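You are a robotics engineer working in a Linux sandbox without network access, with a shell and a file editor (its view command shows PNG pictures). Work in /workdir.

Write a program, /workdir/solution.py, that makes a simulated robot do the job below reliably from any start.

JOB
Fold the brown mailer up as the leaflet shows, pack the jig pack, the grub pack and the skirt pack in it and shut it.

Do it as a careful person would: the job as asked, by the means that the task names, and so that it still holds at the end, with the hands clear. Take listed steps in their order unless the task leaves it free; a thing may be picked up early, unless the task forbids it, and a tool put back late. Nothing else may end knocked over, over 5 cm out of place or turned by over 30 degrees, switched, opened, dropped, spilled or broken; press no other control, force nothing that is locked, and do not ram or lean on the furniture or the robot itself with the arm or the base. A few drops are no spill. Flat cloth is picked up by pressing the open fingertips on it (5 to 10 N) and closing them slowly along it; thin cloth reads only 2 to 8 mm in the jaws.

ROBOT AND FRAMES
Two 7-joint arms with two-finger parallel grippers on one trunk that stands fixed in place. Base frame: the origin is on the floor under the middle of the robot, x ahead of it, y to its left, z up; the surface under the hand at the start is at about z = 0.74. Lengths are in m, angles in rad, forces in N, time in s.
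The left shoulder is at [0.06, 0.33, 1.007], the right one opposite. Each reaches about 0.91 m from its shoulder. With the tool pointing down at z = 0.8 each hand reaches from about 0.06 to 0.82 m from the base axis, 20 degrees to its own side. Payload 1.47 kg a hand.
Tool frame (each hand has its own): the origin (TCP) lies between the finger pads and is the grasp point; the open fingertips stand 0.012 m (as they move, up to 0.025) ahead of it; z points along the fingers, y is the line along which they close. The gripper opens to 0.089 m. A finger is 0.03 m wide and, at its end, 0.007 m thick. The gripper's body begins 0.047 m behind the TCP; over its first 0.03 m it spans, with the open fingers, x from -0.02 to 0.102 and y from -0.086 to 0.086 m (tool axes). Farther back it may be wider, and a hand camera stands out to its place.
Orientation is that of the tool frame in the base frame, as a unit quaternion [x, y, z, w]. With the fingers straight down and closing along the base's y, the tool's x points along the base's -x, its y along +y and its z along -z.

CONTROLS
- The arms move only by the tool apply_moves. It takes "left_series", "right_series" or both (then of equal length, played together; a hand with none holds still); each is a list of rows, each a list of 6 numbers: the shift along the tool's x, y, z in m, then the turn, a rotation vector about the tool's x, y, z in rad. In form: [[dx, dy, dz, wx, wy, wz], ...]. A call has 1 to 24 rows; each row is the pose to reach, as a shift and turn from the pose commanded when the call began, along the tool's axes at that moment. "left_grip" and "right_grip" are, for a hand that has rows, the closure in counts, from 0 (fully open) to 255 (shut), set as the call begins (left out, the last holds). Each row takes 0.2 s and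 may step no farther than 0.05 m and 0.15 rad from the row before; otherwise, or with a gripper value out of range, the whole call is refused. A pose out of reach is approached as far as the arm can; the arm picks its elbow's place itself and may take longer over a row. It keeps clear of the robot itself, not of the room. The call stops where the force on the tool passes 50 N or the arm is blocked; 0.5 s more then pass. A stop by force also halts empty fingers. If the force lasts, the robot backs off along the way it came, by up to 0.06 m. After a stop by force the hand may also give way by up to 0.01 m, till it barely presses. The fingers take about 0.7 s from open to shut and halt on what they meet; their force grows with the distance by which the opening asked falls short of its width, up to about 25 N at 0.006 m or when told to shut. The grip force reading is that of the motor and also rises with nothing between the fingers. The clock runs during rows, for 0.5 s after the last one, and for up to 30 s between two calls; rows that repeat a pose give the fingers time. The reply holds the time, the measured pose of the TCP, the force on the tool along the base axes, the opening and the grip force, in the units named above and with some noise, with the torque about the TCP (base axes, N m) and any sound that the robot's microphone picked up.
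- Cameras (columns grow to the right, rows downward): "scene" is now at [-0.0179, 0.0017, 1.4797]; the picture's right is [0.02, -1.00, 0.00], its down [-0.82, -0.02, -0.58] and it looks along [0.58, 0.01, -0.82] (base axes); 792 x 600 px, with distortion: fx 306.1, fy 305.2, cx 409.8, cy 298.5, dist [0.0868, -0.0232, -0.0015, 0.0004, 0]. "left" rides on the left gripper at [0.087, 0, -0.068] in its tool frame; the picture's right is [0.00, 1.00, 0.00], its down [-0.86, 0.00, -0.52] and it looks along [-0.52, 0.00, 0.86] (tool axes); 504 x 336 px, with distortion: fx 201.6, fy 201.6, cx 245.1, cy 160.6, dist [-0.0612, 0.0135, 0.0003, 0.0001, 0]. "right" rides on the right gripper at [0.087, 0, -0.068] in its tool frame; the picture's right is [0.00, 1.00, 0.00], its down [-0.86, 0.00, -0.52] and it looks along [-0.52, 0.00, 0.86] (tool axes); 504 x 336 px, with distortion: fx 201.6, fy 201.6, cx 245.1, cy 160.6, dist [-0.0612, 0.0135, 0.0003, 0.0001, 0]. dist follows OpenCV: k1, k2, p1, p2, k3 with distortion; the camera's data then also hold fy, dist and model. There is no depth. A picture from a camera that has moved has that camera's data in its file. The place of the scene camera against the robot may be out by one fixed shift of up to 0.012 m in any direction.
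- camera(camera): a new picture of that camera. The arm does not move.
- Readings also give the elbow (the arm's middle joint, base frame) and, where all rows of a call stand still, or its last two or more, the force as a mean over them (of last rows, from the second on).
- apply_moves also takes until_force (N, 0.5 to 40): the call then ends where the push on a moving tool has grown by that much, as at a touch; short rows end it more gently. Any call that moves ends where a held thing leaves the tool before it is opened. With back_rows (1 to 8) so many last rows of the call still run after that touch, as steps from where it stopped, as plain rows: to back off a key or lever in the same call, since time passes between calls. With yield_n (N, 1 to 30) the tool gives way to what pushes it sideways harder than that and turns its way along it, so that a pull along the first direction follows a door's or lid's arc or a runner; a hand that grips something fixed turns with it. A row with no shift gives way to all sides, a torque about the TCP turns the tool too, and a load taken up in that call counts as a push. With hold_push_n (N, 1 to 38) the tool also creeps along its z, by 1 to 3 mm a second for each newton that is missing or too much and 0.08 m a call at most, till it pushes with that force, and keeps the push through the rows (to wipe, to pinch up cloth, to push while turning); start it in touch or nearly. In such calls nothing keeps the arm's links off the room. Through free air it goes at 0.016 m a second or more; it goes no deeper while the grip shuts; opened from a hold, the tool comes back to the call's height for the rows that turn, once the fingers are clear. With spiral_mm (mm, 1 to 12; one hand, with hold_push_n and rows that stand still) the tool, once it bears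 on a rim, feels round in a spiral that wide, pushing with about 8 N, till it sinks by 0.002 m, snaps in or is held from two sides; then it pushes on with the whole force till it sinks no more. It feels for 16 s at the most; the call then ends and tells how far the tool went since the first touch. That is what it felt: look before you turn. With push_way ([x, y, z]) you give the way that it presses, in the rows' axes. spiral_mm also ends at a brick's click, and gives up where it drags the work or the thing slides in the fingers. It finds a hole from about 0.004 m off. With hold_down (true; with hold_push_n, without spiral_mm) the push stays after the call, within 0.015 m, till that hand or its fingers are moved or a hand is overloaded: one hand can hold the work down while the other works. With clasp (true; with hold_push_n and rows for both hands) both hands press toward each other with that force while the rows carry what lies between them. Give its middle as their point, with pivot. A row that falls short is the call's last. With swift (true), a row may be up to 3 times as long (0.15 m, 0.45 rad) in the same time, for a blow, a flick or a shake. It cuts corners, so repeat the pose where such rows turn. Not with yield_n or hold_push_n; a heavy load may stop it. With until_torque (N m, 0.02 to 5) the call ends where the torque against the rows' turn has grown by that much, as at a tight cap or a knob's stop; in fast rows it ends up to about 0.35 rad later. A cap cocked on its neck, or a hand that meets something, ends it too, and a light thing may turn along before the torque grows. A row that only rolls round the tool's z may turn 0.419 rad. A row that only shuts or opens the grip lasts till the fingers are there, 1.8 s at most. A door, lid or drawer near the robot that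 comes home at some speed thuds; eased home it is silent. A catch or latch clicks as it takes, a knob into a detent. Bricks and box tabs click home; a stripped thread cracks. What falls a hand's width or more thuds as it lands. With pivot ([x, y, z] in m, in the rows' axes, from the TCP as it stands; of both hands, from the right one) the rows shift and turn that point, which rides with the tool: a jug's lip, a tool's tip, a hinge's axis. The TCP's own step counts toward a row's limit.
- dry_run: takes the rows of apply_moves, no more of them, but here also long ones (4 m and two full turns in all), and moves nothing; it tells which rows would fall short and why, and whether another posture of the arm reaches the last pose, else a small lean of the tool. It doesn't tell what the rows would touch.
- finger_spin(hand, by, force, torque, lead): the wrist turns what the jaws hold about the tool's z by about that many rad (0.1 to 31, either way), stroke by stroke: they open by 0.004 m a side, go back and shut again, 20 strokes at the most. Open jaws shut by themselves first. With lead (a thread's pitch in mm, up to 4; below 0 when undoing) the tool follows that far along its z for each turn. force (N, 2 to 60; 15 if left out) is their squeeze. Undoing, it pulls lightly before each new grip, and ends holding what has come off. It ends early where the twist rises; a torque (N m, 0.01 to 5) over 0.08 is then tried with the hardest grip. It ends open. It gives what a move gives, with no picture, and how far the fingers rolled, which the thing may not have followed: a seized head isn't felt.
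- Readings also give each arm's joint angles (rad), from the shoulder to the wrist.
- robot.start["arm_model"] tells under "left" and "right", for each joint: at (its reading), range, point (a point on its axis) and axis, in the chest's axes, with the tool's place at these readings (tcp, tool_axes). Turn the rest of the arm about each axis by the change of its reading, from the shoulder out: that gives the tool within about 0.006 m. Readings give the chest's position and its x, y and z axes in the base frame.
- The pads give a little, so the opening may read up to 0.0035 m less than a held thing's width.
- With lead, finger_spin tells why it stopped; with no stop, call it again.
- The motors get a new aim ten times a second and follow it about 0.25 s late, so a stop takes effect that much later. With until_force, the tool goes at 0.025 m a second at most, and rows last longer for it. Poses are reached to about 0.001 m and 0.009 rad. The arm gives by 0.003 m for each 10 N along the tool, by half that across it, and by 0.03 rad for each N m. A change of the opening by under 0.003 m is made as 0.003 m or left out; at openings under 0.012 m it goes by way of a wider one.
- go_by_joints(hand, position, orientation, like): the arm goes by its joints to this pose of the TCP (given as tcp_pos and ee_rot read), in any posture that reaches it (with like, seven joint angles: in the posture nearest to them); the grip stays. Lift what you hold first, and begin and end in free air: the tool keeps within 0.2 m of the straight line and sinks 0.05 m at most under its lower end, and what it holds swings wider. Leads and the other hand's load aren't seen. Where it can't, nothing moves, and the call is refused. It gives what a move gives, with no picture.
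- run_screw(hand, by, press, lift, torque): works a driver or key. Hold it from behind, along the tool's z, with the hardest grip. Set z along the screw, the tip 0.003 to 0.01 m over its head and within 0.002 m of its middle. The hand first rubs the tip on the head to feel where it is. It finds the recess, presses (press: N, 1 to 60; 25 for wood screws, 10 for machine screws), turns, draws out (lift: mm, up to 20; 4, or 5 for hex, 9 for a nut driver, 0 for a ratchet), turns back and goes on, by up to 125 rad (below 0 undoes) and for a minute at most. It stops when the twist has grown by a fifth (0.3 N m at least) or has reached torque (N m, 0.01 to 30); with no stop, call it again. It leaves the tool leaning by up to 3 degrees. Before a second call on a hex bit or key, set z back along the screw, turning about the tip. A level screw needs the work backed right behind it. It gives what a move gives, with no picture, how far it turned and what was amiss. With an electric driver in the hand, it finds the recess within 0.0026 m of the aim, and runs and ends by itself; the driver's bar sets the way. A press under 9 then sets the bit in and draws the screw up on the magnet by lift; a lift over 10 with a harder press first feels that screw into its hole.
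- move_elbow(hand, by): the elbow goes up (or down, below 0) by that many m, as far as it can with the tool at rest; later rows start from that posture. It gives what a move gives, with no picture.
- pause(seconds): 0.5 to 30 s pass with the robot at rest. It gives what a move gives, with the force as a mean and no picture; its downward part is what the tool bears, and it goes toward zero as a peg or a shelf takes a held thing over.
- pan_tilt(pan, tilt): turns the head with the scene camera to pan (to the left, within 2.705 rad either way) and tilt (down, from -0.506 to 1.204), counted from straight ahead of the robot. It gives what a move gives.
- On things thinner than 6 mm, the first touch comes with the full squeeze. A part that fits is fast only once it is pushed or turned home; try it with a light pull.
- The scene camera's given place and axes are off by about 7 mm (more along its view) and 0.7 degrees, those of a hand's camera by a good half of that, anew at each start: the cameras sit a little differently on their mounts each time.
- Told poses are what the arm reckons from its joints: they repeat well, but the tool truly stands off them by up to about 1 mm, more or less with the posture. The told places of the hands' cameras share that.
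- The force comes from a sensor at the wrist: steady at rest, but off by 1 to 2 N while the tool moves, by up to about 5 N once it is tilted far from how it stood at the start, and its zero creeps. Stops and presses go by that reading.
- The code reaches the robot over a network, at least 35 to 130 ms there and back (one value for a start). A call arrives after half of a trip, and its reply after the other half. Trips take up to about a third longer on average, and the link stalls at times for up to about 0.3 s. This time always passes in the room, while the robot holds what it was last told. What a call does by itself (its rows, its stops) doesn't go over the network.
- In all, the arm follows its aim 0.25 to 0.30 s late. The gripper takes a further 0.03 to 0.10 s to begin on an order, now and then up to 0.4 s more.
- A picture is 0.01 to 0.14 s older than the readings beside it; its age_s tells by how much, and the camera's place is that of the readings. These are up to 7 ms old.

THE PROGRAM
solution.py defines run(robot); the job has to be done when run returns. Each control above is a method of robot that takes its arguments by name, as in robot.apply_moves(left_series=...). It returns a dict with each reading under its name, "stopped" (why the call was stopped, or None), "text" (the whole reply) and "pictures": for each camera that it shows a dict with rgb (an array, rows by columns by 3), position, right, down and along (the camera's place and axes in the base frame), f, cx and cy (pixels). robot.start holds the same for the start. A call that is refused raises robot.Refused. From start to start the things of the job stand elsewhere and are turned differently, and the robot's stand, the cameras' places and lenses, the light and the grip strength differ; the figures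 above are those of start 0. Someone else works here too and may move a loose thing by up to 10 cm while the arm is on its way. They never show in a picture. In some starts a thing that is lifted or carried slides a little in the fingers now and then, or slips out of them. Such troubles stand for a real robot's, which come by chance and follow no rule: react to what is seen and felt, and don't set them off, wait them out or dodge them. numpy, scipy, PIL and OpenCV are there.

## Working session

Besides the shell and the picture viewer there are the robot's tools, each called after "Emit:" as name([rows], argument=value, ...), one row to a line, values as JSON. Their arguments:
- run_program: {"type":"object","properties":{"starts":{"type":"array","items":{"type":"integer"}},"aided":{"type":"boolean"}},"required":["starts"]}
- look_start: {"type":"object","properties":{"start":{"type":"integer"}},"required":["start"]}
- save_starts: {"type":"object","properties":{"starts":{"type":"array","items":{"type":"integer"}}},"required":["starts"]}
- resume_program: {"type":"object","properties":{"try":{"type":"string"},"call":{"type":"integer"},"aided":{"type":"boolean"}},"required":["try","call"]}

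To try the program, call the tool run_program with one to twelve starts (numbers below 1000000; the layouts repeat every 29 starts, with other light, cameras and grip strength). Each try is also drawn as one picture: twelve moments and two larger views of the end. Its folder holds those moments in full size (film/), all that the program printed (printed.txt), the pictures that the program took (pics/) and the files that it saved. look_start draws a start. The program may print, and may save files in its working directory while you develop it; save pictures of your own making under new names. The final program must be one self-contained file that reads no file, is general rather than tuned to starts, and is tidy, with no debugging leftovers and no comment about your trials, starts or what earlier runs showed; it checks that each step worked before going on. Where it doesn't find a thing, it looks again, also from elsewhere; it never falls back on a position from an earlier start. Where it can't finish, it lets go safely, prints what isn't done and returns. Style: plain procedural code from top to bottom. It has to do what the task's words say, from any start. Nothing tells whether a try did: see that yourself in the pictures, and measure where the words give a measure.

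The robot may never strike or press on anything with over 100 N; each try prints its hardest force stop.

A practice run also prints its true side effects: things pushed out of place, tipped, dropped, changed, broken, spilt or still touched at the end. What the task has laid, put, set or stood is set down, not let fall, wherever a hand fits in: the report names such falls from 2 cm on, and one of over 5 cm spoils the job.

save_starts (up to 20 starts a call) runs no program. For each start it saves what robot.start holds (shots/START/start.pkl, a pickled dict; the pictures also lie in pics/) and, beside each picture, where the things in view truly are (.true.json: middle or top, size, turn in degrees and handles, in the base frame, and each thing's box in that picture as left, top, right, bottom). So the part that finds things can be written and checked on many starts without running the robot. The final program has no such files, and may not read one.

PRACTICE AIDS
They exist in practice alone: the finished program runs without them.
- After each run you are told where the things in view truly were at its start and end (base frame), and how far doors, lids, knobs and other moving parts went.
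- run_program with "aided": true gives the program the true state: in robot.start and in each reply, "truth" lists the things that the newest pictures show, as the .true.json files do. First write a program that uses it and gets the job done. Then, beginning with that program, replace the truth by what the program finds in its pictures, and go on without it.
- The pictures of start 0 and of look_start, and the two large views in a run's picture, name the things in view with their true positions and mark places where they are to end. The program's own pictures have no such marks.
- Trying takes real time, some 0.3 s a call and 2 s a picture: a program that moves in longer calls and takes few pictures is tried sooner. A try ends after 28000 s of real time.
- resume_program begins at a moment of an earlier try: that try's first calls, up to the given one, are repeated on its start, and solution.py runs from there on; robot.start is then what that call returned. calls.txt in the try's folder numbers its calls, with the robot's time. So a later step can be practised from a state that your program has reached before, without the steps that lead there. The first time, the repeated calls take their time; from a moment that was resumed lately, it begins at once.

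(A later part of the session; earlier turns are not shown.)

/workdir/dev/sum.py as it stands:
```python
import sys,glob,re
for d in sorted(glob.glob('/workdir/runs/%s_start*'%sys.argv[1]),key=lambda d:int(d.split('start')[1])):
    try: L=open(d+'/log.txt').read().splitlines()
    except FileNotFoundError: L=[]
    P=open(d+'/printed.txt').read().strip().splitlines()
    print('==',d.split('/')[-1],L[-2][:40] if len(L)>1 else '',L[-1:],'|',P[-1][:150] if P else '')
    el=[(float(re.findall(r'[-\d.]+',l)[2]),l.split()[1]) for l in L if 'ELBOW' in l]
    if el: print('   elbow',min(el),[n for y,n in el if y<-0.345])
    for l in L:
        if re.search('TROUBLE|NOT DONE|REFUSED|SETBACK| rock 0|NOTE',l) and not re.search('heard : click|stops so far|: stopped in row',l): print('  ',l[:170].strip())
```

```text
Trying again to tuck the flap in: left hand out of reach, approached as far as the arm can: row 1 (row 1: the arm would meet the robot's body; short by 0.021 m and 0.0 rad)

start 7: the program ran to its end; ended at 796 s after 498 calls; force stops 0; side effects: lure box lid is still touched; picture: runs/056_start7/film.png
truly, at the start (base frame, m): brown mailer middle [0.526, 0.17, 0.741], turned -90.0 degrees; jig pack middle [0.586, -0.326, 0.76], turned -15.0 degrees; brown mailer inside top [0.53, 0.17, 0.743], turned -90.0 degrees; grub pack middle [0.602, -0.248, 0.76], turned -12.0 degrees; skirt pack middle [0.619, -0.17, 0.76], turned -9.0 degrees; order board middle [0.602, -0.248, 0.746], turned -12.0 degrees; brown mailer front wall middle [0.423, 0.17, 0.741], turned to 0.0 degrees (shut 90.0, open 0.0); brown mailer left front ear middle [0.424, 0.305, 0.741], turned to -0.0 degrees (shut 90.0, open 0.0); brown mailer right front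 ear middle [0.424, 0.035, 0.741], turned to -0.0 degrees (shut 90.0, open 0.0); brown mailer left outer wall middle [0.526, 0.315, 0.741], turned to 0.0 degrees (shut 90.0, open 0.0); brown mailer right inner wall middle [0.526, -0.054, 0.741], turned to 0.0 degrees (shut 90.0, open 0.0); brown mailer left wall top middle [0.526, 0.355, 0.741], turned to 0.0 degrees (shut 90.0, open 0.0); brown mailer right outer wall middle [0.526, 0.025, 0.741], turned to 0.0 degrees (shut 90.0, open 0.0); brown mailer back wall middle [0.629, 0.17, 0.741], turned to -0.0 degrees (shut 90.0, open 0.0); brown mailer left inner wall middle [0.526, 0.394, 0.741], turned to 0.0 degrees (shut 90.0, open 0.0); brown mailer right wall top middle [0.526, -0.015, 0.741], turned to 0.0 degrees (shut 90.0, open 0.0)
truly, at the end (base frame, m): brown mailer middle [0.415, 0.173, 0.741], turned -107.0 degrees; grub pack middle [0.408, 0.115, 0.751], turned -17.0 degrees; skirt pack middle [0.423, 0.173, 0.751], turned -17.0 degrees; brown mailer tuck flap middle [0.369, 0.187, 0.874], turned to 100.0 degrees (shut 90.0, open 0.0); brown mailer lid middle [0.432, 0.168, 0.859], turned to 46.2 degrees (shut 90.0, open 0.0); brown mailer front wall middle [0.351, 0.192, 0.778], turned to 90.1 degrees (shut 90.0, open 0.0); brown mailer back wall middle [0.478, 0.154, 0.778], turned to 91.1 degrees (shut 90.0, open 0.0); brown mailer right lid wing middle [0.385, 0.08, 0.839], turned to 88.3 degrees (shut 90.0, open 0.0); brown mailer right wall top middle [0.384, 0.072, 0.815], turned to 81.6 degrees (shut 90.0, open 0.0); brown mailer right back ear middle [0.419, 0.062, 0.776], turned to 89.6 degrees (shut 90.0, open 0.0); brown mailer left lid wing middle [0.442, 0.267, 0.839], turned to 88.3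 degrees (shut 90.0, open 0.0); brown mailer right inner wall middle [0.386, 0.076, 0.779], turned to 97.7 degrees (shut 90.0, open 0.0); brown mailer right outer wall middle [0.383, 0.069, 0.778], turned to 89.7 degrees (shut 90.0, open 0.0); brown mailer left wall top middle [0.445, 0.273, 0.815], turned to 84.3 degrees (shut 90.0, open 0.0); brown mailer left outer wall middle [0.446, 0.277, 0.778], turned to 89.6 degrees (shut 90.0, open 0.0); order board middle [0.602, -0.248, 0.746], turned -12.0 degrees
truly, parts that move: brown mailer front wall turns from 90 (shut) to 0 (open) degrees: 0 at the start, 0 to 143.7 on the way, 90.1 at the end; brown mailer left front ear turns from 90 (shut) to 0 (open) degrees: -0 at the start, -19.4 to 162.5 on the way, 89.6 at the end; brown mailer right front ear turns from 90 (shut) to 0 (open) degrees: -0 at the start, -19.4 to 161.9 on the way, 89.6 at the end; brown mailer left outer wall turns from 90 (shut) to 0 (open) degrees: 0 at the start, 0 to 90 on the way, 89.6 at the end; brown mailer right inner wall turns from 90 (shut) to 0 (open) degrees: 0 at the start, -0.2 to 109.7 on the way, 97.7 at the end; brown mailer left wall top turns from 90 (shut) to 0 (open) degrees: 0 at the start, 0 to 98.3 on the way, 84.3 at the end; brown mailer right outer wall turns from 90 (shut) to 0 (open) degrees: 0 at the start, -2.2 to 90.3 on the way, 89.7 at the end; brown mailer back wall turns from 90 (shut) to 0 (open) degrees: -0 at the start, -0 to 141.6 on the way, 91.1 at the end
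Trying again to tuck the flap in: left hand out of reach, approached as far as the arm can: row 1 (row 1: the arm would meet the robot's body; short by 0.01 m and 0.0 rad)
Stopped, as left hand out of reach, approached as far as the arm can: row 1 (row 1: the arm would meet the robot's body; short by 0.018 m and 0.0 rad). Not done: shutting the lid.
The hands could not be taken clear: left hand out of reach, approached as far as the arm can: row 1 (row 1: the arm would meet the robot's body; short by 0.018 m and 0.0 rad)

start 9: the program ran to its end; ended at 722 s after 487 calls; force stops 1, the hardest at 59 N; side effects: none; picture: runs/056_start9/film.png
truly, at the start (base frame, m): brown mailer middle [0.573, 0.24, 0.741], turned -78.0 degrees; jig pack middle [0.682, -0.175, 0.76], turned -175.0 degrees; brown mailer inside top [0.577, 0.241, 0.743], turned -78.0 degrees; grub pack middle [0.694, -0.254, 0.76], turned -172.0 degrees; skirt pack middle [0.705, -0.334, 0.76], turned -168.0 degrees; brown mailer front wall middle [0.472, 0.219, 0.741], turned to 0.0 degrees (shut 90.0, open 0.0); brown mailer left front ear middle [0.446, 0.352, 0.741], turned to -0.0 degrees (shut 90.0, open 0.0); brown mailer right front ear middle [0.501, 0.087, 0.741], turned to -0.0 degrees (shut 90.0, open 0.0); brown mailer left outer wall middle [0.543, 0.382, 0.741], turned to 0.0 degrees (shut 90.0, open 0.0); brown mailer right outer wall middle [0.602, 0.098, 0.741], turned to 0.0 degrees (shut 90.0, open 0.0); brown mailer left wall top middle [0.535, 0.421, 0.741], turned to 0.0 degrees (shut 90.0, open 0.0); brown mailer back wall middle [0.674, 0.261, 0.741], turned to -0.0 degrees (shut 90.0, open 0.0); brown mailer right wall top middle [0.61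, 0.059, 0.741], turned to 0.0 degrees (shut 90.0, open 0.0); brown mailer left inner wall middle [0.527, 0.46, 0.741], turned to 0.0 degrees (shut 90.0, open 0.0); brown mailer left back ear middle [0.645, 0.393, 0.741], turned to 0.0 degrees (shut 90.0, open 0.0); brown mailer right inner wall middle [0.618, 0.021, 0.741], turned to 0.0 degrees (shut 90.0, open 0.0)
truly, at the end (base frame, m): brown mailer middle [0.504, 0.139, 0.741], turned -90.0 degrees; jig pack middle [0.682, -0.175, 0.76], turned -175.0 degrees; brown mailer inside top [0.508, 0.139, 0.743], turned -90.0 degrees; grub pack middle [0.694, -0.254, 0.76], turned -172.0 degrees; skirt pack middle [0.705, -0.334, 0.76], turned -168.0 degrees; brown mailer right lid wing middle [0.569, 0.015, 0.88], turned to 0.8 degrees (shut 90.0, open 0.0); brown mailer tuck flap middle [0.569, 0.139, 0.977], turned to 0.1 degrees (shut 90.0, open 0.0); brown mailer left lid wing middle [0.57, 0.264, 0.88], turned to -0.0 degrees (shut 90.0, open 0.0); brown mailer left inner wall middle [0.504, 0.326, 0.823], turned to -59.6 degrees (shut 90.0, open 0.0); brown mailer right wall top middle [0.504, 0.034, 0.815], turned to 82.5 degrees (shut 90.0, open 0.0); brown mailer lid middle [0.57, 0.139, 0.879], turned to 0.3 degrees (shut 90.0, open 0.0); brown mailer left wall top middle [0.504, 0.296, 0.799], turned to 45.5 degrees (shut 90.0, open 0.0); brown mailer right outer wall middle [0.504, 0.031, 0.778], turned to 89.7 degrees (shut 90.0, open 0.0); brown mailer right inner wall middle [0.504, 0.038, 0.779], turned to 96.9 degrees (shut 90.0, open 0.0); brown mailer left outer wall middle [0.504, 0.272, 0.769], turned to 48.2 degrees (shut 90.0, open 0.0); brown mailer left front ear middle [0.468, 0.244,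 0.777], turned to 91.2 degrees (shut 90.0, open 0.0)
truly, parts that move: brown mailer front wall turns from 90 (shut) to 0 (open) degrees: 0 at the start, 0 to 142.2 on the way, 90.3 at the end; brown mailer left front ear turns from 90 (shut) to 0 (open) degrees: -0 at the start, -14.8 to 164.2 on the way, 91.2 at the end; brown mailer right front ear turns from 90 (shut) to 0 (open) degrees: -0 at the start, -14.8 to 161.7 on the way, 89.6 at the end; brown mailer left outer wall turns from 90 (shut) to 0 (open) degrees: 0 at the start, 0 to 90.8 on the way, 48.2 at the end; brown mailer right outer wall turns from 90 (shut) to 0 (open) degrees: 0 at the start, -2.3 to 90.3 on the way, 89.7 at the end; brown mailer left wall top turns from 90 (shut) to 0 (open) degrees: 0 at the start, -21.6 to 71.8 on the way, 45.5 at the end; brown mailer back wall turns from 90 (shut) to 0 (open) degrees: -0 at the start, -0 to 133.6 on the way, 90.1 at the end; brown mailer right wall top turns from 90 (shut) to 0 (open) degrees: 0 at the start, -0.4 to 98.9 on the way, 82.5 at the end
Trying again to fold the left side wall: stopped in row 12 (left hand): the force on the tool passed its limit at 59 N (the readings are from after the stop); the commanded pose is now the measured one

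start 10: the program ran to its end; ended at 794 s after 511 calls; force stops 0; side effects: lure box lid is still touched; lure box flap is still touched; picture: runs/056_start10/film.png
truly, at the start (base frame, m): brown mailer middle [0.426, 0.17, 0.741], turned -90.0 degrees; jig pack middle [0.546, -0.187, 0.76], turned 98.0 degrees; brown mailer inside top [0.43, 0.17, 0.743], turned -90.0 degrees; grub pack middle [0.467, -0.202, 0.76], turned 101.0 degrees; skirt pack middle [0.389, -0.217, 0.76], turned 104.0 degrees; order board middle [0.467, -0.202, 0.746], turned 101.0 degrees; brown mailer front wall middle [0.323, 0.17, 0.741], turned to 0.0 degrees (shut 90.0, open 0.0); brown mailer back wall middle [0.529, 0.17, 0.741], turned to -0.0 degrees (shut 90.0, open 0.0); brown mailer left outer wall middle [0.426, 0.315, 0.741], turned to 0.0 degrees (shut 90.0, open 0.0); brown mailer right inner wall middle [0.426, -0.054, 0.741], turned to 0.0 degrees (shut 90.0, open 0.0); brown mailer left front ear middle [0.324, 0.305, 0.741], turned to -0.0 degrees (shut 90.0, open 0.0); brown mailer left back ear middle [0.528, 0.305, 0.741], turned to 0.0 degrees (shut 90.0, open 0.0); brown mailer left wall top middle [0.426, 0.355, 0.741], turned to 0.0 degrees (shut 90.0, open 0.0); brown mailer right wall top middle [0.426, -0.015, 0.741], turned to 0.0 degrees (shut 90.0, open 0.0); brown mailer right outer wall middle [0.426, 0.025, 0.741], turned to 0.0 degrees (shut 90.0, open 0.0); brown mailer right front ear middle [0.324, 0.035, 0.741], turned to -0.0 degrees (shut 90.0, open 0.0)
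truly, at the end (base frame, m): brown mailer middle [0.382, 0.171, 0.741], turned -107.0 degrees; jig pack middle [0.404, 0.228, 0.751], turned 163.0 degrees; grub pack middle [0.37, 0.113, 0.751], turned 165.0 degrees; skirt pack middle [0.386, 0.171, 0.751], turned 164.0 degrees; brown mailer lid middle [0.405, 0.165, 0.865], turned to 38.5 degrees (shut 90.0, open 0.0); brown mailer tuck flap middle [0.35, 0.181, 0.886], turned to 111.0 degrees (shut 90.0, open 0.0); brown mailer back wall middle [0.446, 0.153, 0.778], turned to 91.0 degrees (shut 90.0, open 0.0); brown mailer front wall middle [0.319, 0.19, 0.778], turned to 90.1 degrees (shut 90.0, open 0.0); brown mailer right lid wing middle [0.357, 0.077, 0.848], turned to 88.0 degrees (shut 90.0, open 0.0); brown mailer left lid wing middle [0.412, 0.265, 0.848], turned to 87.9 degrees (shut 90.0, open 0.0); brown mailer left wall top middle [0.412, 0.272, 0.815], turned to 83.5 degrees (shut 90.0, open 0.0); brown mailer right wall top middle [0.353, 0.071, 0.815], turned to 82.2 degrees (shut 90.0, open 0.0); brown mailer right inner wall middle [0.354, 0.074, 0.779], turned to 97.2 degrees (shut 90.0, open 0.0); brown mailer left outer wall middle [0.413, 0.275, 0.778], turned to 89.7 degrees (shut 90.0, open 0.0); brown mailer right outer wall middle [0.352, 0.067, 0.778], turned to 89.7 degrees (shut 90.0, open 0.0); order board middle [0.467, -0.202, 0.746], turned 101.0 degrees
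truly, parts that move: brown mailer front wall turns from 90 (shut) to 0 (open) degrees: 0 at the start, 0 to 139.8 on the way, 90.1 at the end; brown mailer back wall turns from 90 (shut) to 0 (open) degrees: -0 at the start, -0 to 143.3 on the way, 91 at the end; brown mailer left outer wall turns from 90 (shut) to 0 (open) degrees: 0 at the start, 0 to 90 on the way, 89.7 at the end; brown mailer right inner wall turns from 90 (shut) to 0 (open) degrees: 0 at the start, -0.1 to 109.9 on the way, 97.2 at the end; brown mailer left front ear turns from 90 (shut) to 0 (open) degrees: -0 at the start, -9.7 to 163.8 on the way, 89.6 at the end; brown mailer left back ear turns from 90 (shut) to 0 (open) degrees: 0 at the start, -15.9 to 154.2 on the way, 89.6 at the end; brown mailer left wall top turns from 90 (shut) to 0 (open) degrees: 0 at the start, 0 to 98.1 on the way, 83.5 at the end; brown mailer right wall top turns from 90 (shut) to 0 (open) degrees: 0 at the start, -0.2 to 91.1 on the way, 82.2 at the end
Trying again to pack the jig pack: no pack is between the fingers
Trying again to tuck the flap in: left hand out of reach, approached as far as the arm can: row 1 (row 1: the arm would meet the robot's body; short by 0.004 m and 0.017 rad)
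Stopped, as left hand out of reach, approached as far as the arm can: row 1 (row 1: the arm would meet the robot's body; short by 0.014 m and 0.0 rad). Not done: shutting the lid.
The hands could not be taken clear: left hand out of reach, approached as far as the arm can: row 1 (row 1: the arm would meet the robot's body; short by 0.016 m and 0.0 rad)

start 12: the program ran to its end; ended at 807 s after 522 calls; force stops 0; side effects: none; picture: runs/056_start12/film.png
truly, at the start (base frame, m): brown mailer middle [0.526, 0.17, 0.741], turned -90.0 degrees; jig pack middle [0.523, -0.196, 0.76], turned -145.0 degrees; brown mailer inside top [0.53, 0.17, 0.743], turned -90.0 degrees; grub pack middle [0.572, -0.259, 0.76], turned -142.0 degrees; skirt pack middle [0.621, -0.322, 0.76], turned -139.0 degrees; order board middle [0.572, -0.259, 0.746], turned -142.0 degrees; brown mailer right inner wall middle [0.526, -0.054, 0.741], turned to 0.0 degrees (shut 90.0, open 0.0); brown mailer right wall top middle [0.526, -0.015, 0.741], turned to 0.0 degrees (shut 90.0, open 0.0); brown mailer right outer wall middle [0.526, 0.025, 0.741], turned to 0.0 degrees (shut 90.0, open 0.0); brown mailer front wall middle [0.423, 0.17, 0.741], turned to 0.0 degrees (shut 90.0, open 0.0); brown mailer right front ear middle [0.424, 0.035, 0.741], turned to -0.0 degrees (shut 90.0, open 0.0); brown mailer right back ear middle [0.628, 0.035, 0.741], turned to 0.0 degrees (shut 90.0, open 0.0); brown mailer left front ear middle [0.424, 0.305, 0.741], turned to -0.0 degrees (shut 90.0, open 0.0); brown mailer left outer wall middle [0.526, 0.315, 0.741], turned to 0.0 degrees (shut 90.0, open 0.0); brown mailer back wall middle [0.629, 0.17, 0.741], turned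 to -0.0 degrees (shut 90.0, open 0.0); brown mailer right lid wing middle [0.731, 0.045, 0.741], turned to 0.0 degrees (shut 90.0, open 0.0)
truly, at the end (base frame, m): brown mailer middle [0.369, 0.212, 0.741], turned -124.0 degrees; jig pack middle [0.414, 0.256, 0.751], turned -34.0 degrees; grub pack middle [0.345, 0.157, 0.751], turned -32.0 degrees; skirt pack middle [0.378, 0.208, 0.751], turned -33.0 degrees; brown mailer left lid wing middle [0.427, 0.292, 0.851], turned to 87.6 degrees (shut 90.0, open 0.0); brown mailer left wall top middle [0.427, 0.3, 0.815], turned to 84.1 degrees (shut 90.0, open 0.0); brown mailer tuck flap middle [0.34, 0.232, 0.895], turned to 99.4 degrees (shut 90.0, open 0.0); brown mailer lid middle [0.391, 0.198, 0.867], turned to 35.5 degrees (shut 90.0, open 0.0); brown mailer left outer wall middle [0.429, 0.303, 0.778], turned to 89.7 degrees (shut 90.0, open 0.0); brown mailer left inner wall middle [0.425, 0.297, 0.779], turned to 95.3 degrees (shut 90.0, open 0.0); brown mailer right lid wing middle [0.317, 0.129, 0.851], turned to 87.6 degrees (shut 90.0, open 0.0); brown mailer right wall top middle [0.31, 0.125, 0.815], turned to 83.4 degrees (shut 90.0, open 0.0); brown mailer front wall middle [0.314, 0.249, 0.778], turned to 90.7 degrees (shut 90.0, open 0.0); brown mailer back wall middle [0.423, 0.176, 0.778], turned to 91.0 degrees (shut 90.0, open 0.0); brown mailer right outer wall middle [0.308, 0.122, 0.778], turned to 89.7 degrees (shut 90.0, open 0.0); order board middle [0.572, -0.259, 0.746], turned -142.0 degrees
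truly, parts that move: brown mailer right inner wall turns from 90 (shut) to 0 (open) degrees: 0 at the start, -0.3 to 109.5 on the way, 96 at the end; brown mailer right wall top turns from 90 (shut) to 0 (open) degrees: 0 at the start, -0.5 to 98.5 on the way, 83.4 at the end; brown mailer right outer wall turns from 90 (shut) to 0 (open) degrees: 0 at the start, -2.2 to 90 on the way, 89.7 at the end; brown mailer front wall turns from 90 (shut) to 0 (open) degrees: 0 at the start, 0 to 143.8 on the way, 90.7 at the end; brown mailer right front ear turns from 90 (shut) to 0 (open) degrees: -0 at the start, -19.8 to 164.3 on the way, 89.6 at the end; brown mailer right back ear turns from 90 (shut) to 0 (open) degrees: 0 at the start, -11.6 to 156.2 on the way, 89.6 at the end; brown mailer left front ear turns from 90 (shut) to 0 (open) degrees: -0 at the start, -19.8 to 162.8 on the way, 89.6 at the end; brown mailer left outer wall turns from 90 (shut) to 0 (open) degrees: 0 at the start, 0 to 90.3 on the way, 89.7 at the end

start 14: the program ran to its end; ended at 836 s after 545 calls; force stops 0; side effects: lure box front is still touched; lure box lid is still touched; lure box flap is still touched; picture: runs/056_start14/film.png
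truly, at the start (base frame, m): brown mailer middle [0.602, 0.224, 0.741], turned -144.0 degrees; jig pack middle [0.506, -0.274, 0.76], turned -84.0 degrees; brown mailer inside top [0.604, 0.221, 0.743], turned -144.0 degrees; grub pack middle [0.585, -0.261, 0.76], turned -81.0 degrees; skirt pack middle [0.664, -0.248, 0.76], turned -77.0 degrees; brown mailer right wall top middle [0.451, 0.117, 0.741], turned to 0.0 degrees (shut 90.0, open 0.0); brown mailer right inner wall middle [0.42, 0.094, 0.741], turned to 0.0 degrees (shut 90.0, open 0.0); brown mailer right outer wall middle [0.484, 0.14, 0.741], turned to 0.0 degrees (shut 90.0, open 0.0); order board middle [0.585, -0.261, 0.746], turned -81.0 degrees; brown mailer right front ear middle [0.433, 0.228, 0.741], turned to -0.0 degrees (shut 90.0, open 0.0); brown mailer right back ear middle [0.551, 0.063, 0.741], turned to 0.0 degrees (shut 90.0, open 0.0); brown mailer front wall middle [0.542, 0.308, 0.741], turned to 0.0 degrees (shut 90.0, open 0.0); brown mailer back wall middle [0.662, 0.14, 0.741], turned to -0.0 degrees (shut 90.0, open 0.0); brown mailer right lid wing middle [0.62, -0.015, 0.741], turned to 0.0 degrees (shut 90.0, open 0.0); brown mailer lid middle [0.721, 0.058, 0.741], turned to 0.0 degrees (shut 90.0, open 0.0); brown mailer left outer wall middle [0.72, 0.308, 0.741], turned to 0.0 degrees (shut 90.0, open 0.0)
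truly, at the end (base frame, m): brown mailer middle [0.408, 0.173, 0.741], turned -108.0 degrees; jig pack middle [0.433, 0.229, 0.751], turned -18.0 degrees; grub pack middle [0.394, 0.116, 0.751], turned -17.0 degrees; skirt pack middle [0.413, 0.172, 0.751], turned -18.0 degrees; brown mailer lid middle [0.428, 0.167, 0.863], turned to 41.0 degrees (shut 90.0, open 0.0); brown mailer tuck flap middle [0.372, 0.185, 0.882], turned to 108.7 degrees (shut 90.0, open 0.0); brown mailer front wall middle [0.344, 0.194, 0.778], turned to 90.0 degrees (shut 90.0, open 0.0); brown mailer back wall middle [0.47, 0.153, 0.778], turned to 91.1 degrees (shut 90.0, open 0.0); brown mailer right lid wing middle [0.378, 0.08, 0.845], turned to 88.2 degrees (shut 90.0, open 0.0); brown mailer right wall top middle [0.376, 0.073, 0.815], turned to 84.4 degrees (shut 90.0, open 0.0); brown mailer left lid wing middle [0.438, 0.267, 0.845], turned to 88.2 degrees (shut 90.0, open 0.0); brown mailer right back ear middle [0.41, 0.062, 0.776], turned to 89.6 degrees (shut 90.0, open 0.0); brown mailer left wall top middle [0.44, 0.274, 0.815], turned to 84.4 degrees (shut 90.0, open 0.0); brown mailer right inner wall middle [0.377, 0.077, 0.779], turned to 95.0 degrees (shut 90.0, open 0.0); brown mailer right outer wall middle [0.375, 0.07, 0.778], turned to 89.6 degrees (shut 90.0, open 0.0); brown mailer left outer wall middle [0.441, 0.277, 0.778], turned to 89.6 degrees (shut 90.0, open 0.0)
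truly, parts that move: brown mailer right wall top turns from 90 (shut) to 0 (open) degrees: 0 at the start, -0.7 to 98.9 on the way, 84.4 at the end; brown mailer right inner wall turns from 90 (shut) to 0 (open) degrees: 0 at the start, -0.4 to 109.5 on the way, 95 at the end; brown mailer right outer wall turns from 90 (shut) to 0 (open) degrees: 0 at the start, -2.2 to 90.3 on the way, 89.6 at the end; brown mailer right front ear turns from 90 (shut) to 0 (open) degrees: -0 at the start, -19.6 to 162.2 on the way, 89.6 at the end; brown mailer right back ear turns from 90 (shut) to 0 (open) degrees: 0 at the start, -10.7 to 156.1 on the way, 89.6 at the end; brown mailer front wall turns from 90 (shut) to 0 (open) degrees: 0 at the start, 0 to 143.8 on the way, 90 at the end; brown mailer back wall turns from 90 (shut) to 0 (open) degrees: -0 at the start, -0 to 141.2 on the way, 91.1 at the end; brown mailer right lid wing turns from 90 (shut) to 0 (open) degrees: 0 at the start, -0.3 to 96.5 on the way, 88.2 at the end
Trying again to pack the skirt pack: no pack is between the fingers
Trying again to tuck the flap in: left hand out of reach, approached as far as the arm can: row 1 (row 1: the arm would meet the robot's body; short by 0.019 m and 0.0 rad)
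Stopped, as left hand out of reach, approached as far as the arm can: row 1 (row 1: the arm would meet the robot's body; short by 0.018 m and 0.0 rad). Not done: shutting the lid.
The hands could not be taken clear: left hand out of reach, approached as far as the arm can: row 1 (row 1: the arm would meet the robot's body; short by 0.018 m and 0.0 rad)

start 17: the program ran to its end; ended at 789 s after 491 calls; force stops 0; side effects: lure box lid is still touched; picture: runs/056_start17/film.png
truly, at the start (base frame, m): brown mailer middle [0.54, 0.187, 0.741], turned -99.0 degrees; jig pack middle [0.516, -0.27, 0.76], turned -60.0 degrees; brown mailer inside top [0.544, 0.187, 0.743], turned -99.0 degrees; grub pack middle [0.584, -0.227, 0.76], turned -57.0 degrees; skirt pack middle [0.651, -0.183, 0.76], turned -54.0 degrees; brown mailer front wall middle [0.438, 0.204, 0.741], turned to 0.0 degrees (shut 90.0, open 0.0); brown mailer left front ear middle [0.461, 0.337, 0.741], turned to -0.0 degrees (shut 90.0, open 0.0); brown mailer right front ear middle [0.418, 0.07, 0.741], turned to -0.0 degrees (shut 90.0, open 0.0); brown mailer left outer wall middle [0.563, 0.33, 0.741], turned to 0.0 degrees (shut 90.0, open 0.0); brown mailer right outer wall middle [0.517, 0.044, 0.741], turned to 0.0 degrees (shut 90.0, open 0.0); brown mailer back wall middle [0.642, 0.171, 0.741], turned to -0.0 degrees (shut 90.0, open 0.0); brown mailer left wall top middle [0.569, 0.37, 0.741], turned to 0.0 degrees (shut 90.0, open 0.0); brown mailer right wall top middle [0.51, 0.005, 0.741], turned to 0.0 degrees (shut 90.0, open 0.0); brown mailer left back ear middle [0.662, 0.304, 0.741], turned to 0.0 degrees (shut 90.0, open 0.0); brown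 mailer left inner wall middle [0.576, 0.408, 0.741], turned to 0.0 degrees (shut 90.0, open 0.0); brown mailer right back ear middle [0.619, 0.038, 0.741], turned to 0.0 degrees (shut 90.0, open 0.0)
truly, at the end (base frame, m): grub pack middle [0.404, 0.119, 0.751], turned -17.0 degrees; skirt pack middle [0.422, 0.176, 0.751], turned -18.0 degrees; brown mailer tuck flap middle [0.37, 0.192, 0.874], turned to 100.3 degrees (shut 90.0, open 0.0); brown mailer lid middle [0.432, 0.172, 0.859], turned to 46.2 degrees (shut 90.0, open 0.0); brown mailer front wall middle [0.352, 0.197, 0.778], turned to 90.1 degrees (shut 90.0, open 0.0); brown mailer back wall middle [0.478, 0.157, 0.778], turned to 91.1 degrees (shut 90.0, open 0.0); brown mailer right lid wing middle [0.384, 0.084, 0.839], turned to 88.3 degrees (shut 90.0, open 0.0); brown mailer right wall top middle [0.383, 0.077, 0.815], turned to 83.2 degrees (shut 90.0, open 0.0); brown mailer right back ear middle [0.417, 0.066, 0.776], turned to 89.6 degrees (shut 90.0, open 0.0); brown mailer left lid wing middle [0.444, 0.271, 0.839], turned to 88.3 degrees (shut 90.0, open 0.0); brown mailer right inner wall middle [0.384, 0.08, 0.779], turned to 96.2 degrees (shut 90.0, open 0.0); brown mailer left wall top middle [0.448, 0.277, 0.815], turned to 84.0 degrees (shut 90.0, open 0.0); brown mailer right outer wall middle [0.382, 0.074, 0.778], turned to 89.7 degrees (shut 90.0, open 0.0); brown mailer left outer wall middle [0.449, 0.28, 0.778], turned to 89.7 degrees (shut 90.0, open 0.0); order board middle [0.584, -0.227, 0.746], turned -57.0 degrees
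truly, parts that move: brown mailer front wall turns from 90 (shut) to 0 (open) degrees: 0 at the start, 0 to 141.9 on the way, 90.1 at the end; brown mailer left front ear turns from 90 (shut) to 0 (open) degrees: -0 at the start, -14.2 to 160.9 on the way, 89.6 at the end; brown mailer right front ear turns from 90 (shut) to 0 (open) degrees: -0 at the start, -14.2 to 163.6 on the way, 89.6 at the end; brown mailer left outer wall turns from 90 (shut) to 0 (open) degrees: 0 at the start, 0 to 90 on the way, 89.7 at the end; brown mailer right outer wall turns from 90 (shut) to 0 (open) degrees: 0 at the start, -1.6 to 90.2 on the way, 89.7 at the end; brown mailer back wall turns from 90 (shut) to 0 (open) degrees: -0 at the start, -0 to 136.1 on the way, 91.1 at the end; brown mailer left wall top turns from 90 (shut) to 0 (open) degrees: 0 at the start, 0 to 98 on the way, 84 at the end; brown mailer right wall top turns from 90 (shut) to 0 (open) degrees: 0 at the start, -0.2 to 98.4 on the way, 83.2 at the end
Trying again to tuck the flap in: left hand out of reach, approached as far as the arm can: row 1 (row 1: the arm would meet the robot's body; short by 0.014 m and 0.0 rad)
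Stopped, as left hand out of reach, approached as far as the arm can: row 1 (row 1: the arm would meet the robot's body; short by 0.018 m and 0.0 rad). Not done: shutting the lid.
The hands could not be taken clear: left hand out of reach, approached as far as the arm can: row 1 (row 1: the arm would meet the robot's body; short by 0.018 m and 0.0 rad)

start 19: the program ran to its end; ended at 788 s after 516 calls; force stops 0; side effects: lure box front is still touched; lure box lid is still touched; lure box flap is still touched; picture: runs/056_start19/film.png
truly, at the start (base frame, m): brown mailer middle [0.508, 0.182, 0.741], turned -121.0 degrees; jig pack middle [0.578, -0.329, 0.76], turned 3.0 degrees; brown mailer inside top [0.511, 0.18, 0.743], turned -121.0 degrees; grub pack middle [0.569, -0.25, 0.76], turned 6.0 degrees; skirt pack middle [0.56, -0.17, 0.76], turned 10.0 degrees; order board middle [0.569, -0.25, 0.746], turned 6.0 degrees; brown mailer right front ear middle [0.351, 0.12, 0.741], turned to -0.0 degrees (shut 90.0, open 0.0); brown mailer right inner wall middle [0.392, -0.009, 0.741], turned to 0.0 degrees (shut 90.0, open 0.0); brown mailer right outer wall middle [0.433, 0.058, 0.741], turned to 0.0 degrees (shut 90.0, open 0.0); brown mailer right wall top middle [0.412, 0.024, 0.741], turned to 0.0 degrees (shut 90.0, open 0.0); brown mailer right back ear middle [0.525, 0.014, 0.741], turned to 0.0 degrees (shut 90.0, open 0.0); brown mailer front wall middle [0.42, 0.236, 0.741], turned to 0.0 degrees (shut 90.0, open 0.0); brown mailer right lid wing middle [0.619, -0.031, 0.741], turned to 0.0 degrees (shut 90.0, open 0.0); brown mailer back wall middle [0.596, 0.129, 0.741], turned to -0.0 degrees (shut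 90.0, open 0.0); brown mailer left front ear middle [0.491, 0.35, 0.741], turned to -0.0 degrees (shut 90.0, open 0.0); brown mailer left outer wall middle [0.583, 0.306, 0.741], turned to 0.0 degrees (shut 90.0, open 0.0)
truly, at the end (base frame, m): brown mailer middle [0.406, 0.176, 0.741], turned -109.0 degrees; jig pack middle [0.432, 0.232, 0.751], turned 161.0 degrees; grub pack middle [0.392, 0.118, 0.751], turned 161.0 degrees; skirt pack middle [0.412, 0.175, 0.751], turned 161.0 degrees; brown mailer lid middle [0.427, 0.169, 0.863], turned to 40.2 degrees (shut 90.0, open 0.0); brown mailer tuck flap middle [0.372, 0.188, 0.883], turned to 109.2 degrees (shut 90.0, open 0.0); brown mailer front wall middle [0.343, 0.198, 0.778], turned to 90.1 degrees (shut 90.0, open 0.0); brown mailer back wall middle [0.469, 0.155, 0.778], turned to 91.0 degrees (shut 90.0, open 0.0); brown mailer right lid wing middle [0.376, 0.083, 0.846], turned to 88.1 degrees (shut 90.0, open 0.0); brown mailer right wall top middle [0.372, 0.077, 0.815], turned to 83.4 degrees (shut 90.0, open 0.0); brown mailer left lid wing middle [0.439, 0.269, 0.846], turned to 88.1 degrees (shut 90.0, open 0.0); brown mailer right back ear middle [0.406, 0.065, 0.776], turned to 89.6 degrees (shut 90.0, open 0.0); brown mailer left wall top middle [0.44, 0.276, 0.815], turned to 84.1 degrees (shut 90.0, open 0.0); brown mailer right inner wall middle [0.373, 0.081, 0.779], turned to 96.0 degrees (shut 90.0, open 0.0); brown mailer right outer wall middle [0.371, 0.074, 0.778], turned to 89.7 degrees (shut 90.0, open 0.0); brown mailer left outer wall middle [0.441, 0.279, 0.778], turned to 89.7 degrees (shut 90.0, open 0.0)
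truly, parts that move: brown mailer right front ear turns from 90 (shut) to 0 (open) degrees: -0 at the start, -12.1 to 162.4 on the way, 89.6 at the end; brown mailer right inner wall turns from 90 (shut) to 0 (open) degrees: 0 at the start, -0.3 to 109.5 on the way, 96 at the end; brown mailer right outer wall turns from 90 (shut) to 0 (open) degrees: 0 at the start, -2.3 to 90.3 on the way, 89.7 at the end; brown mailer right wall top turns from 90 (shut) to 0 (open) degrees: 0 at the start, -0.5 to 92.5 on the way, 83.4 at the end; brown mailer right back ear turns from 90 (shut) to 0 (open) degrees: 0 at the start, -4.3 to 155 on the way, 89.6 at the end; brown mailer front wall turns from 90 (shut) to 0 (open) degrees: 0 at the start, 0 to 140.9 on the way, 90.1 at the end; brown mailer right lid wing turns from 90 (shut) to 0 (open) degrees: 0 at the start, 0 to 96.2 on the way, 88.1 at the end; brown mailer back wall turns from 90 (shut) to 0 (open) degrees: -0 at the start, -0 to 137.5 on the way, 91 at the end
Trying again to pack the skirt pack: no pack is between the fingers
Trying again to tuck the flap in: left hand out of reach, approached as far as the arm can: row 1 (row 1: the arm would meet the robot's body; short by 0.017 m and 0.0 rad)
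Stopped, as left hand out of reach, approached as far as the arm can: row 1 (row 1: the arm would meet the robot's body; short by 0.018 m and 0.0 rad). Not done: shutting the lid.
The hands could not be taken clear: left hand out of reach, approached as far as the arm can: row 1 (row 1: the arm would meet the robot's body; short by 0.017 m and 0.0 rad)
```

```bash
cd /workdir/dev; python sum.py 056
```

```text
== 056_start1    NOTE #496 left hand out of reach, app ['real 1953 s'] | The hands could not be taken clear: left hand out of reach, approached as far as the arm can: row 1 (row 1: the arm would meet the robot's body; short
   elbow (-0.3478, '#226') ['#226']
   768.0 #481 NOT DONE tuck the flap in
   NOTE #492 left hand out of reach, approached as far as the arm can : row 1 (row 1: the arm would meet the robot's body; short by 0.016 m and 0.0 rad)
   785.3 #492 TROUBLE left hand out of reach, approached as far as the arm can: row 1 (row 1: the arm would meet the robot's body; short by 0.016 m and 0.0 rad) bro(0.41,0.1
   NOTE #494 left hand out of reach, approached as far as the arm can : row 1 (row 1: the arm would meet the robot's body; short by 0.016 m and 0.0 rad)
   NOTE #496 left hand out of reach, approached as far as the arm can : row 1 (row 1: the arm would meet the robot's body; short by 0.018 m and 0.0 rad)
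== 056_start2    NOTE #561 left hand out of reach, app ['real 1988 s'] | The hands could not be taken clear: left hand out of reach, approached as far as the arm can: row 1 (row 1: the arm would meet the robot's body; short
   elbow (-0.3479, '#287') ['#287']
   810.9 #546 NOT DONE tuck the flap in
   NOTE #557 left hand out of reach, approached as far as the arm can : row 1 (row 1: the arm would meet the robot's body; short by 0.023 m and 0.0 rad)
   827.3 #557 TROUBLE left hand out of reach, approached as far as the arm can: row 1 (row 1: the arm would meet the robot's body; short by 0.023 m and 0.0 rad) bro(0.407,0.
   NOTE #559 left hand out of reach, approached as far as the arm can : row 1 (row 1: the arm would meet the robot's body; short by 0.018 m and 0.0 rad)
   NOTE #561 left hand out of reach, approached as far as the arm can : row 1 (row 1: the arm would meet the robot's body; short by 0.018 m and 0.0 rad)
== 056_start3    NOTE #498 left hand out of reach, app ['real 1955 s'] | The hands could not be taken clear: left hand out of reach, approached as far as the arm can: row 1 (row 1: the arm would meet the robot's body; short
   elbow (-0.348, '#225') ['#225']
   742.2 #483 NOT DONE tuck the flap in
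   NOTE #494 left hand out of reach, approached as far as the arm can : row 1 (row 1: the arm would meet the robot's body; short by 0.019 m and 0.0 rad)
   758.3 #494 TROUBLE left hand out of reach, approached as far as the arm can: row 1 (row 1: the arm would meet the robot's body; short by 0.019 m and 0.0 rad) bro(0.402,0.
   NOTE #496 left hand out of reach, approached as far as the arm can : row 2 (row 2: the arm would meet the robot's body; short by 0.016 m and 0.0 rad)
   NOTE #498 left hand out of reach, approached as far as the arm can : row 1 (row 1: the arm would meet the robot's body; short by 0.018 m and 0.0 rad)
== 056_start4    NOTE #534 left hand out of reach, app ['real 2152 s'] | The hands could not be taken clear: left hand out of reach, approached as far as the arm can: row 1 (row 1: the arm would meet the robot's body; short
   elbow (-0.3481, '#244') ['#244']
   NOTE #321 heard : thud
   531.2 #324 TROUBLE no pack is between the fingers
   545.6 #334 NOT DONE pack the jig pack
   842.2 #519 NOT DONE tuck the flap in
   NOTE #530 left hand out of reach, approached as far as the arm can : row 1 (row 1: the arm would meet the robot's body; short by 0.013 m and 0.0 rad)
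   860.2 #530 TROUBLE left hand out of reach, approached as far as the arm can: row 1 (row 1: the arm would meet the robot's body; short by 0.013 m and 0.0 rad) bro(0.413,0.
   NOTE #532 left hand out of reach, approached as far as the arm can : row 1 (row 1: the arm would meet the robot's body; short by 0.018 m and 0.0 rad)
   NOTE #534 left hand out of reach, approached as far as the arm can : row 1 (row 1: the arm would meet the robot's body; short by 0.018 m and 0.0 rad)
== 056_start6 825.7 #549 NOT DONE tuck the flap in  ['real 2041 s'] | Trying again to tuck the flap in: left hand out of reach, approached as far as the arm can: row 1 (row 1: the arm would meet the robot's body; short b
   elbow (-0.3482, '#251') ['#251']
   766.4 #507 NOT DONE tuck the flap in
   NOTE #518 left hand out of reach, approached as far as the arm can : row 1 (row 1: the arm would meet the robot's body; short by 0.021 m and 0.0 rad)
   783.1 #518 TROUBLE left hand out of reach, approached as far as the arm can: row 1 (row 1: the arm would meet the robot's body; short by 0.021 m and 0.0 rad) bro(0.409,0.
   795.4 #529 NOT DONE tuck the flap in
   825.7 #549 NOT DONE tuck the flap in
== 056_start7    NOTE #498 left hand out of reach, app ['real 1981 s'] | The hands could not be taken clear: left hand out of reach, approached as far as the arm can: row 1 (row 1: the arm would meet the robot's body; short
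   elbow (-0.3489, '#226') ['#226']
   775.1 #483 NOT DONE tuck the flap in
   NOTE #494 left hand out of reach, approached as far as the arm can : row 1 (row 1: the arm would meet the robot's body; short by 0.01 m and 0.0 rad)
   791.8 #494 TROUBLE left hand out of reach, approached as far as the arm can: row 1 (row 1: the arm would meet the robot's body; short by 0.01 m and 0.0 rad) bro(0.415,0.1
   NOTE #496 left hand out of reach, approached as far as the arm can : row 1 (row 1: the arm would meet the robot's body; short by 0.018 m and 0.0 rad)
   NOTE #498 left hand out of reach, approached as far as the arm can : row 1 (row 1: the arm would meet the robot's body; short by 0.018 m and 0.0 rad)
== 056_start9 722.0 #487 NOT DONE fold the left side w ['real 2236 s'] | Trying again to fold the left side wall: stopped in row 12 (left hand): the force on the tool passed its limit at 59 N (the readings are from after th
   elbow (-0.3501, '#246') ['#246']
   465.6 #309 rock 0 [-6.2  3.6 18.2] err [-0.3  1.7  6.4] 0.5 0.0031 bro(0.505,0.153,0.741,0,0) LFE=92 LBE=92
   469.2 #312 rock 0 [-3.2  4.  14.6] err [0.2 1.7 6. ] 0.4 0.0031 bro(0.505,0.153,0.741,0,0) FW=91
   473.0 #315 rock 0 [-2.6  4.6 14. ] err [0.4 1.9 5.6] 0.5 0.0031
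   489.6 #326 rock 0 [-6.6  3.5 18.2] err [-0.3  1.8  6.7] 0.5 0.0031 bro(0.504,0.153,0.741,0,0) LBE=92
   493.2 #329 rock 0 [-4.6  3.2 17.4] err [0.2 2.  6.2] 0.5 0.0031
   496.7 #332 rock 0 [-2.7  4.7 13.8] err [0.4 1.7 5.9] 0.7 0.0031 bro(0.504,0.152,0.741,0,0)
   513.1 #343 rock 0 [-5.1  3.3 15.4] err [-0.3  1.6  6. ] 0.5 0.0031 bro(0.504,0.152,0.741,0,0) LBE=92
   516.7 #346 rock 0 [-1.1  3.2 12.3] err [1.  1.4 5.8] 0.6 0.0031 bro(0.504,0.152,0.741,0,0)
   520.3 #349 rock 0 [-2.8  3.4 13.2] err [1.  1.3 5.2] 0.8 0.0031
   545.6 #365 NOT DONE fold the left side wall
   602.7 #403 rock 0 [-5.9  1.6 14.9] err [ 0.7 -0.2  6.4] 0.8 0.0031 bro(0.503,0.149,0.741,0,0) LBE=91
   606.3 #406 rock 0 [-1.4  1.8 12. ] err [ 0.9 -0.3  6.1] 0.9 0.0031 bro(0.503,0.149,0.741,0,0)
   609.9 #409 rock 0 [-1.4  1.2 12. ] err [1.3 0.1 5.9] 0.9 0.0031 bro(0.503,0.149,0.741,0,0)
   626.9 #420 rock 0 [-6.1  1.8 15.4] err [ 0.6 -0.2  6.4] 0.7 0.0031 bro(0.503,0.149,0.741,0,0) LBE=91
   630.5 #423 rock 0 [-2.2  0.7 12.9] err [ 1.  -0.1  6. ] 0.9 0.0031 bro(0.503,0.149,0.741,0,0)
   634.1 #426 rock 0 [-1.4  1.6 12.4] err [ 1.3 -0.   5.4] 0.8 0.0031 bro(0.503,0.149,0.741,-1,0)
   651.1 #437 rock 0 [-5.7  1.4 15.2] err [0.2 0.1 6.3] 0.7 0.0031 bro(0.503,0.149,0.741,0,0) LBE=91
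   654.7 #440 rock 0 [-2.6  1.  12.6] err [ 1.1 -0.2  6. ] 0.9 0.0031
   658.3 #443 rock 0 [-2.3  1.8 11.9] err [ 1.2 -0.3  5.7] 0.8 0.0031 bro(0.503,0.149,0.741,-1,0)
   682.5 #459 NOT DONE fold the left side wall
   708.0 #476 TROUBLE stopped in row 12 (left hand): the force on the tool passed its limit at 59 N (the readings are from after the stop); the commanded pose is now the mea
   722.0 #487 NOT DONE fold the left side wall
== 056_start10    NOTE #511 left hand out of reach, app ['real 1853 s'] | The hands could not be taken clear: left hand out of reach, approached as far as the arm can: row 1 (row 1: the arm would meet the robot's body; short
   478.9 #304 TROUBLE no pack is between the fingers
   492.9 #314 NOT DONE pack the jig pack
   775.6 #499 NOT DONE tuck the flap in
   NOTE #507 left hand out of reach, approached as far as the arm can : row 1 (row 1: the arm would meet the robot's body; short by 0.004 m and 0.017 rad)
   788.7 #507 TROUBLE left hand out of reach, approached as far as the arm can: row 1 (row 1: the arm would meet the robot's body; short by 0.004 m and 0.017 rad) bro(0.384,
   NOTE #509 left hand out of reach, approached as far as the arm can : row 1 (row 1: the arm would meet the robot's body; short by 0.014 m and 0.0 rad)
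   NOTE #511 left hand out of reach, approached as far as the arm can : row 1 (row 1: the arm would meet the robot's body; short by 0.016 m and 0.0 rad)
== 056_start12 806.4 #522 NOT DONE tuck the flap in  ['real 1913 s'] | 
   elbow (-0.3398, '#344') []
   745.7 #482 NOT DONE tuck the flap in
   777.4 #502 NOT DONE tuck the flap in
   806.4 #522 NOT DONE tuck the flap in
== 056_start14    NOTE #545 left hand out of reach, app ['real 1994 s'] | The hands could not be taken clear: left hand out of reach, approached as far as the arm can: row 1 (row 1: the arm would meet the robot's body; short
   elbow (-0.3481, '#251') ['#251']
   NOTE #392 heard : thud
   605.0 #395 TROUBLE no pack is between the fingers
   619.5 #405 NOT DONE pack the skirt pack
   815.7 #530 NOT DONE tuck the flap in
   NOTE #541 left hand out of reach, approached as far as the arm can : row 1 (row 1: the arm would meet the robot's body; short by 0.019 m and 0.0 rad)
   831.9 #541 TROUBLE left hand out of reach, approached as far as the arm can: row 1 (row 1: the arm would meet the robot's body; short by 0.019 m and 0.0 rad) bro(0.408,0.
   NOTE #543 left hand out of reach, approached as far as the arm can : row 1 (row 1: the arm would meet the robot's body; short by 0.018 m and 0.0 rad)
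   NOTE #545 left hand out of reach, approached as far as the arm can : row 1 (row 1: the arm would meet the robot's body; short by 0.018 m and 0.0 rad)
== 056_start17    NOTE #491 left hand out of reach, app ['real 1878 s'] | The hands could not be taken clear: left hand out of reach, approached as far as the arm can: row 1 (row 1: the arm would meet the robot's body; short
   elbow (-0.35, '#226') ['#226']
   768.2 #476 NOT DONE tuck the flap in
   NOTE #487 left hand out of reach, approached as far as the arm can : row 1 (row 1: the arm would meet the robot's body; short by 0.014 m and 0.0 rad)
   784.7 #487 TROUBLE left hand out of reach, approached as far as the arm can: row 1 (row 1: the arm would meet the robot's body; short by 0.014 m and 0.0 rad) bro(0.415,0.
   NOTE #489 left hand out of reach, approached as far as the arm can : row 1 (row 1: the arm would meet the robot's body; short by 0.018 m and 0.0 rad)
   NOTE #491 left hand out of reach, approached as far as the arm can : row 1 (row 1: the arm would meet the robot's body; short by 0.018 m and 0.0 rad)
== 056_start19    NOTE #516 left hand out of reach, app ['real 1890 s'] | The hands could not be taken clear: left hand out of reach, approached as far as the arm can: row 1 (row 1: the arm would meet the robot's body; short
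   563.4 #366 TROUBLE no pack is between the fingers
   577.7 #376 NOT DONE pack the skirt pack
   766.4 #501 NOT DONE tuck the flap in
   NOTE #512 left hand out of reach, approached as far as the arm can : row 1 (row 1: the arm would meet the robot's body; short by 0.017 m and 0.0 rad)
   782.9 #512 TROUBLE left hand out of reach, approached as far as the arm can: row 1 (row 1: the arm would meet the robot's body; short by 0.017 m and 0.0 rad) bro(0.406,0.
   NOTE #514 left hand out of reach, approached as far as the arm can : row 1 (row 1: the arm would meet the robot's body; short by 0.018 m and 0.0 rad)
   NOTE #516 left hand out of reach, approached as far as the arm can : row 1 (row 1: the arm would meet the robot's body; short by 0.017 m and 0.0 rad)
```

```bash
cd /workdir/runs; for s in 1 12; do sed -n '/DONE put the wings inside/,/NOT DONE tuck/p' 056_start$s/log.txt | sed -E 's/(jig|gru|ski)\([^)]*\) ?//g' | cut -c1-170; done; sed -n '/wings inside/,$p' 046_start9/log.txt 2>/dev/null | head -30 | cut -c1-200; ls 046_start9
```

```text
733.2 #461 DONE put the wings inside 
738.5 #466 unmoved [0. 0. 0.] elbowL[0.02 0.32 1.3 ]
742.1 #467 tuck (46, 82) [-0.5  1.1  0.8] [1.2 0.4 1.8] bro(0.461,0.153,0.741,-5,0) 
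744.6 #468 tuck (53, 118) [-1.8  0.5  1.2] [1.2 0.1 1.8] bro(0.457,0.154,0.741,-7,0) lid=37 TF=116
746.0 #469 tuck (62, 116) [-1.7  1.4  1.2] [ 3.  -1.1  3.3] bro(0.455,0.155,0.741,-7,0) lid=39 TF=117
747.5 #470 tuck (71, 107) [-1.   1.4  3.5] [ 3.9 -2.3  5.3] bro(0.454,0.155,0.741,-8,0) lid=41 TF=113
748.7 #471 tuck (76, 102) [-1.3  1.7  3.9] [ 4.  -2.7  6.8] bro(0.453,0.155,0.741,-7,0) lid=43 TF=112
751.9 #472 guide away bro(0.447,0.158,0.741,-9,0) TF=100 elbowL[0.03 0.6  1.13]
754.1 #473 tucked [ 2.6 -2.4  8.1] bro(0.442,0.16,0.741,-10,0)
756.4 #474 tucked bro(0.432,0.163,0.741,-13,0) lid=36
768.0 #481 fit 680 634 0.011 elbowL[0.08 0.34 1.3 ]
768.0 #481 seen [0.3, -0.1, 0.3]  
768.0 #481 NOT DONE tuck the flap in 
712.1 #462 DONE put the wings inside 
717.8 #467 unmoved [0. 0. 0.] 
722.1 #468 tuck (46, 82) [0.2 1.4 0.2] [ 0.5 -0.5  1.4] bro(0.467,0.152,0.741,-5,0) TF=101 elbowL[-0.    0.32  1.3 ]
724.5 #469 tuck (53, 118) [-0.3  1.7  1.1] [ 0.7 -0.8  2.3] bro(0.463,0.153,0.741,-6,0) TF=114
725.9 #470 tuck (62, 116) [-0.1  2.   1. ] [ 2.6 -1.7  3.7] bro(0.462,0.154,0.741,-6,0) lid=40
727.3 #471 tuck (71, 107) [0.4 2.3 3.4] [ 3.4 -3.2  5.9] bro(0.46,0.155,0.741,-7,0) lid=42 TF=112
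729.0 #472 tuck (76, 102) [-0.5  2.5  3.6] [ 3.3 -4.5  7.1] lid=45
731.5 #473 guide away bro(0.449,0.16,0.741,-10,0) lid=42 TF=100 elbowL[0.03 0.6  1.13]
733.7 #474 tucked [ 1.6 -1.2  5.8] bro(0.441,0.163,0.741,-11,0)
735.9 #475 tucked bro(0.438,0.164,0.741,-12,0) lid=35
745.7 #482 fit 641 599 0.009 elbowL[0.08 0.34 1.3 ]
745.7 #482 seen [0.2, 0.3, -0.4]  
745.7 #482 NOT DONE tuck the flap in 
540.1 #271 wings inside brow(0.505, 0.148, 0.741, -1.0, 0) jig (0.513, 0.206, 0.751, 269.0, 0) grub(0.51, 0.09, 0.751, 269.0, 0) skir(0.512, 0.148, 0.751, 89.0, 0) LLW=88 RLW=88 lid=40
541.2 #273 look  
547.4 #275 tuck (46, 82) [ 0.2 -0.  -0.5] [ 0.4 -0.2  2.4] brow(0.501, 0.148, 0.741, -3.0, 0) jig (0.511, 0.206, 0.751, 267.0, 0) grub(0.505, 0.09, 0.751, 268.0, 0) skir(0.508, 0.148, 0.751, 88.0, 0) 
549.8 #276 tuck (53, 118) [-0.4  0.3 -0.2] [ 1.  -0.3  3.7] brow(0.499, 0.148, 0.741, -3.0, 0) jig (0.509, 0.207, 0.751, 267.0, 0) grub(0.503, 0.09, 0.751, 267.0, 0) skir(0.506, 0.148, 0.751, 87.0, 0)
551.3 #277 tuck (62, 116) [-0.21 -0.13 -0.25] [ 2.1 -0.1  5.6] grub(0.502, 0.09, 0.751, 267.0, 0) TF=120 lid=50
552.7 #278 tuck (71, 107) [-0.   0.1 -0.4] [ 1.  -1.   8.4] TF=113 lid=59
553.9 #279 tuck (76, 102) [-0.04 -0.04 -0.26] [ 0.4 -1.2  7.3] TF=110 lid=65
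555.3 #280 guide away TF=105 elbowL[-0.12  0.31  1.25]
556.5 #281 shut 82 [0.6 0.5 6.8] lid=74 TF=102 LLW=89
557.7 #282 shut 88 [0.3 0.2 6. ] lid=82 RLW=89 TF=99
558.9 #283 shut 92 [-0.9 -2.   6.9] lid=87
560.1 #284 shut 95 [-2.6 -3.3  9.7] 
561.3 #285 shut 98 [-3.9 -4.  12. ] grub(0.503, 0.09, 0.751, 267.0, 0) skir(0.506, 0.149, 0.751, 87.0, 0) lid=90
563.5 #286 shut 
568.1 #289 home elbowL[0.   0.32 1.3 ] elbowR[ 0.05 -0.33  1.3 ]
569.2 #291 look  
579.8 #292 end 
real 203 s
calls.txt
film
film.png
log.txt
pics
printed.txt
solution.py
state.txt
```

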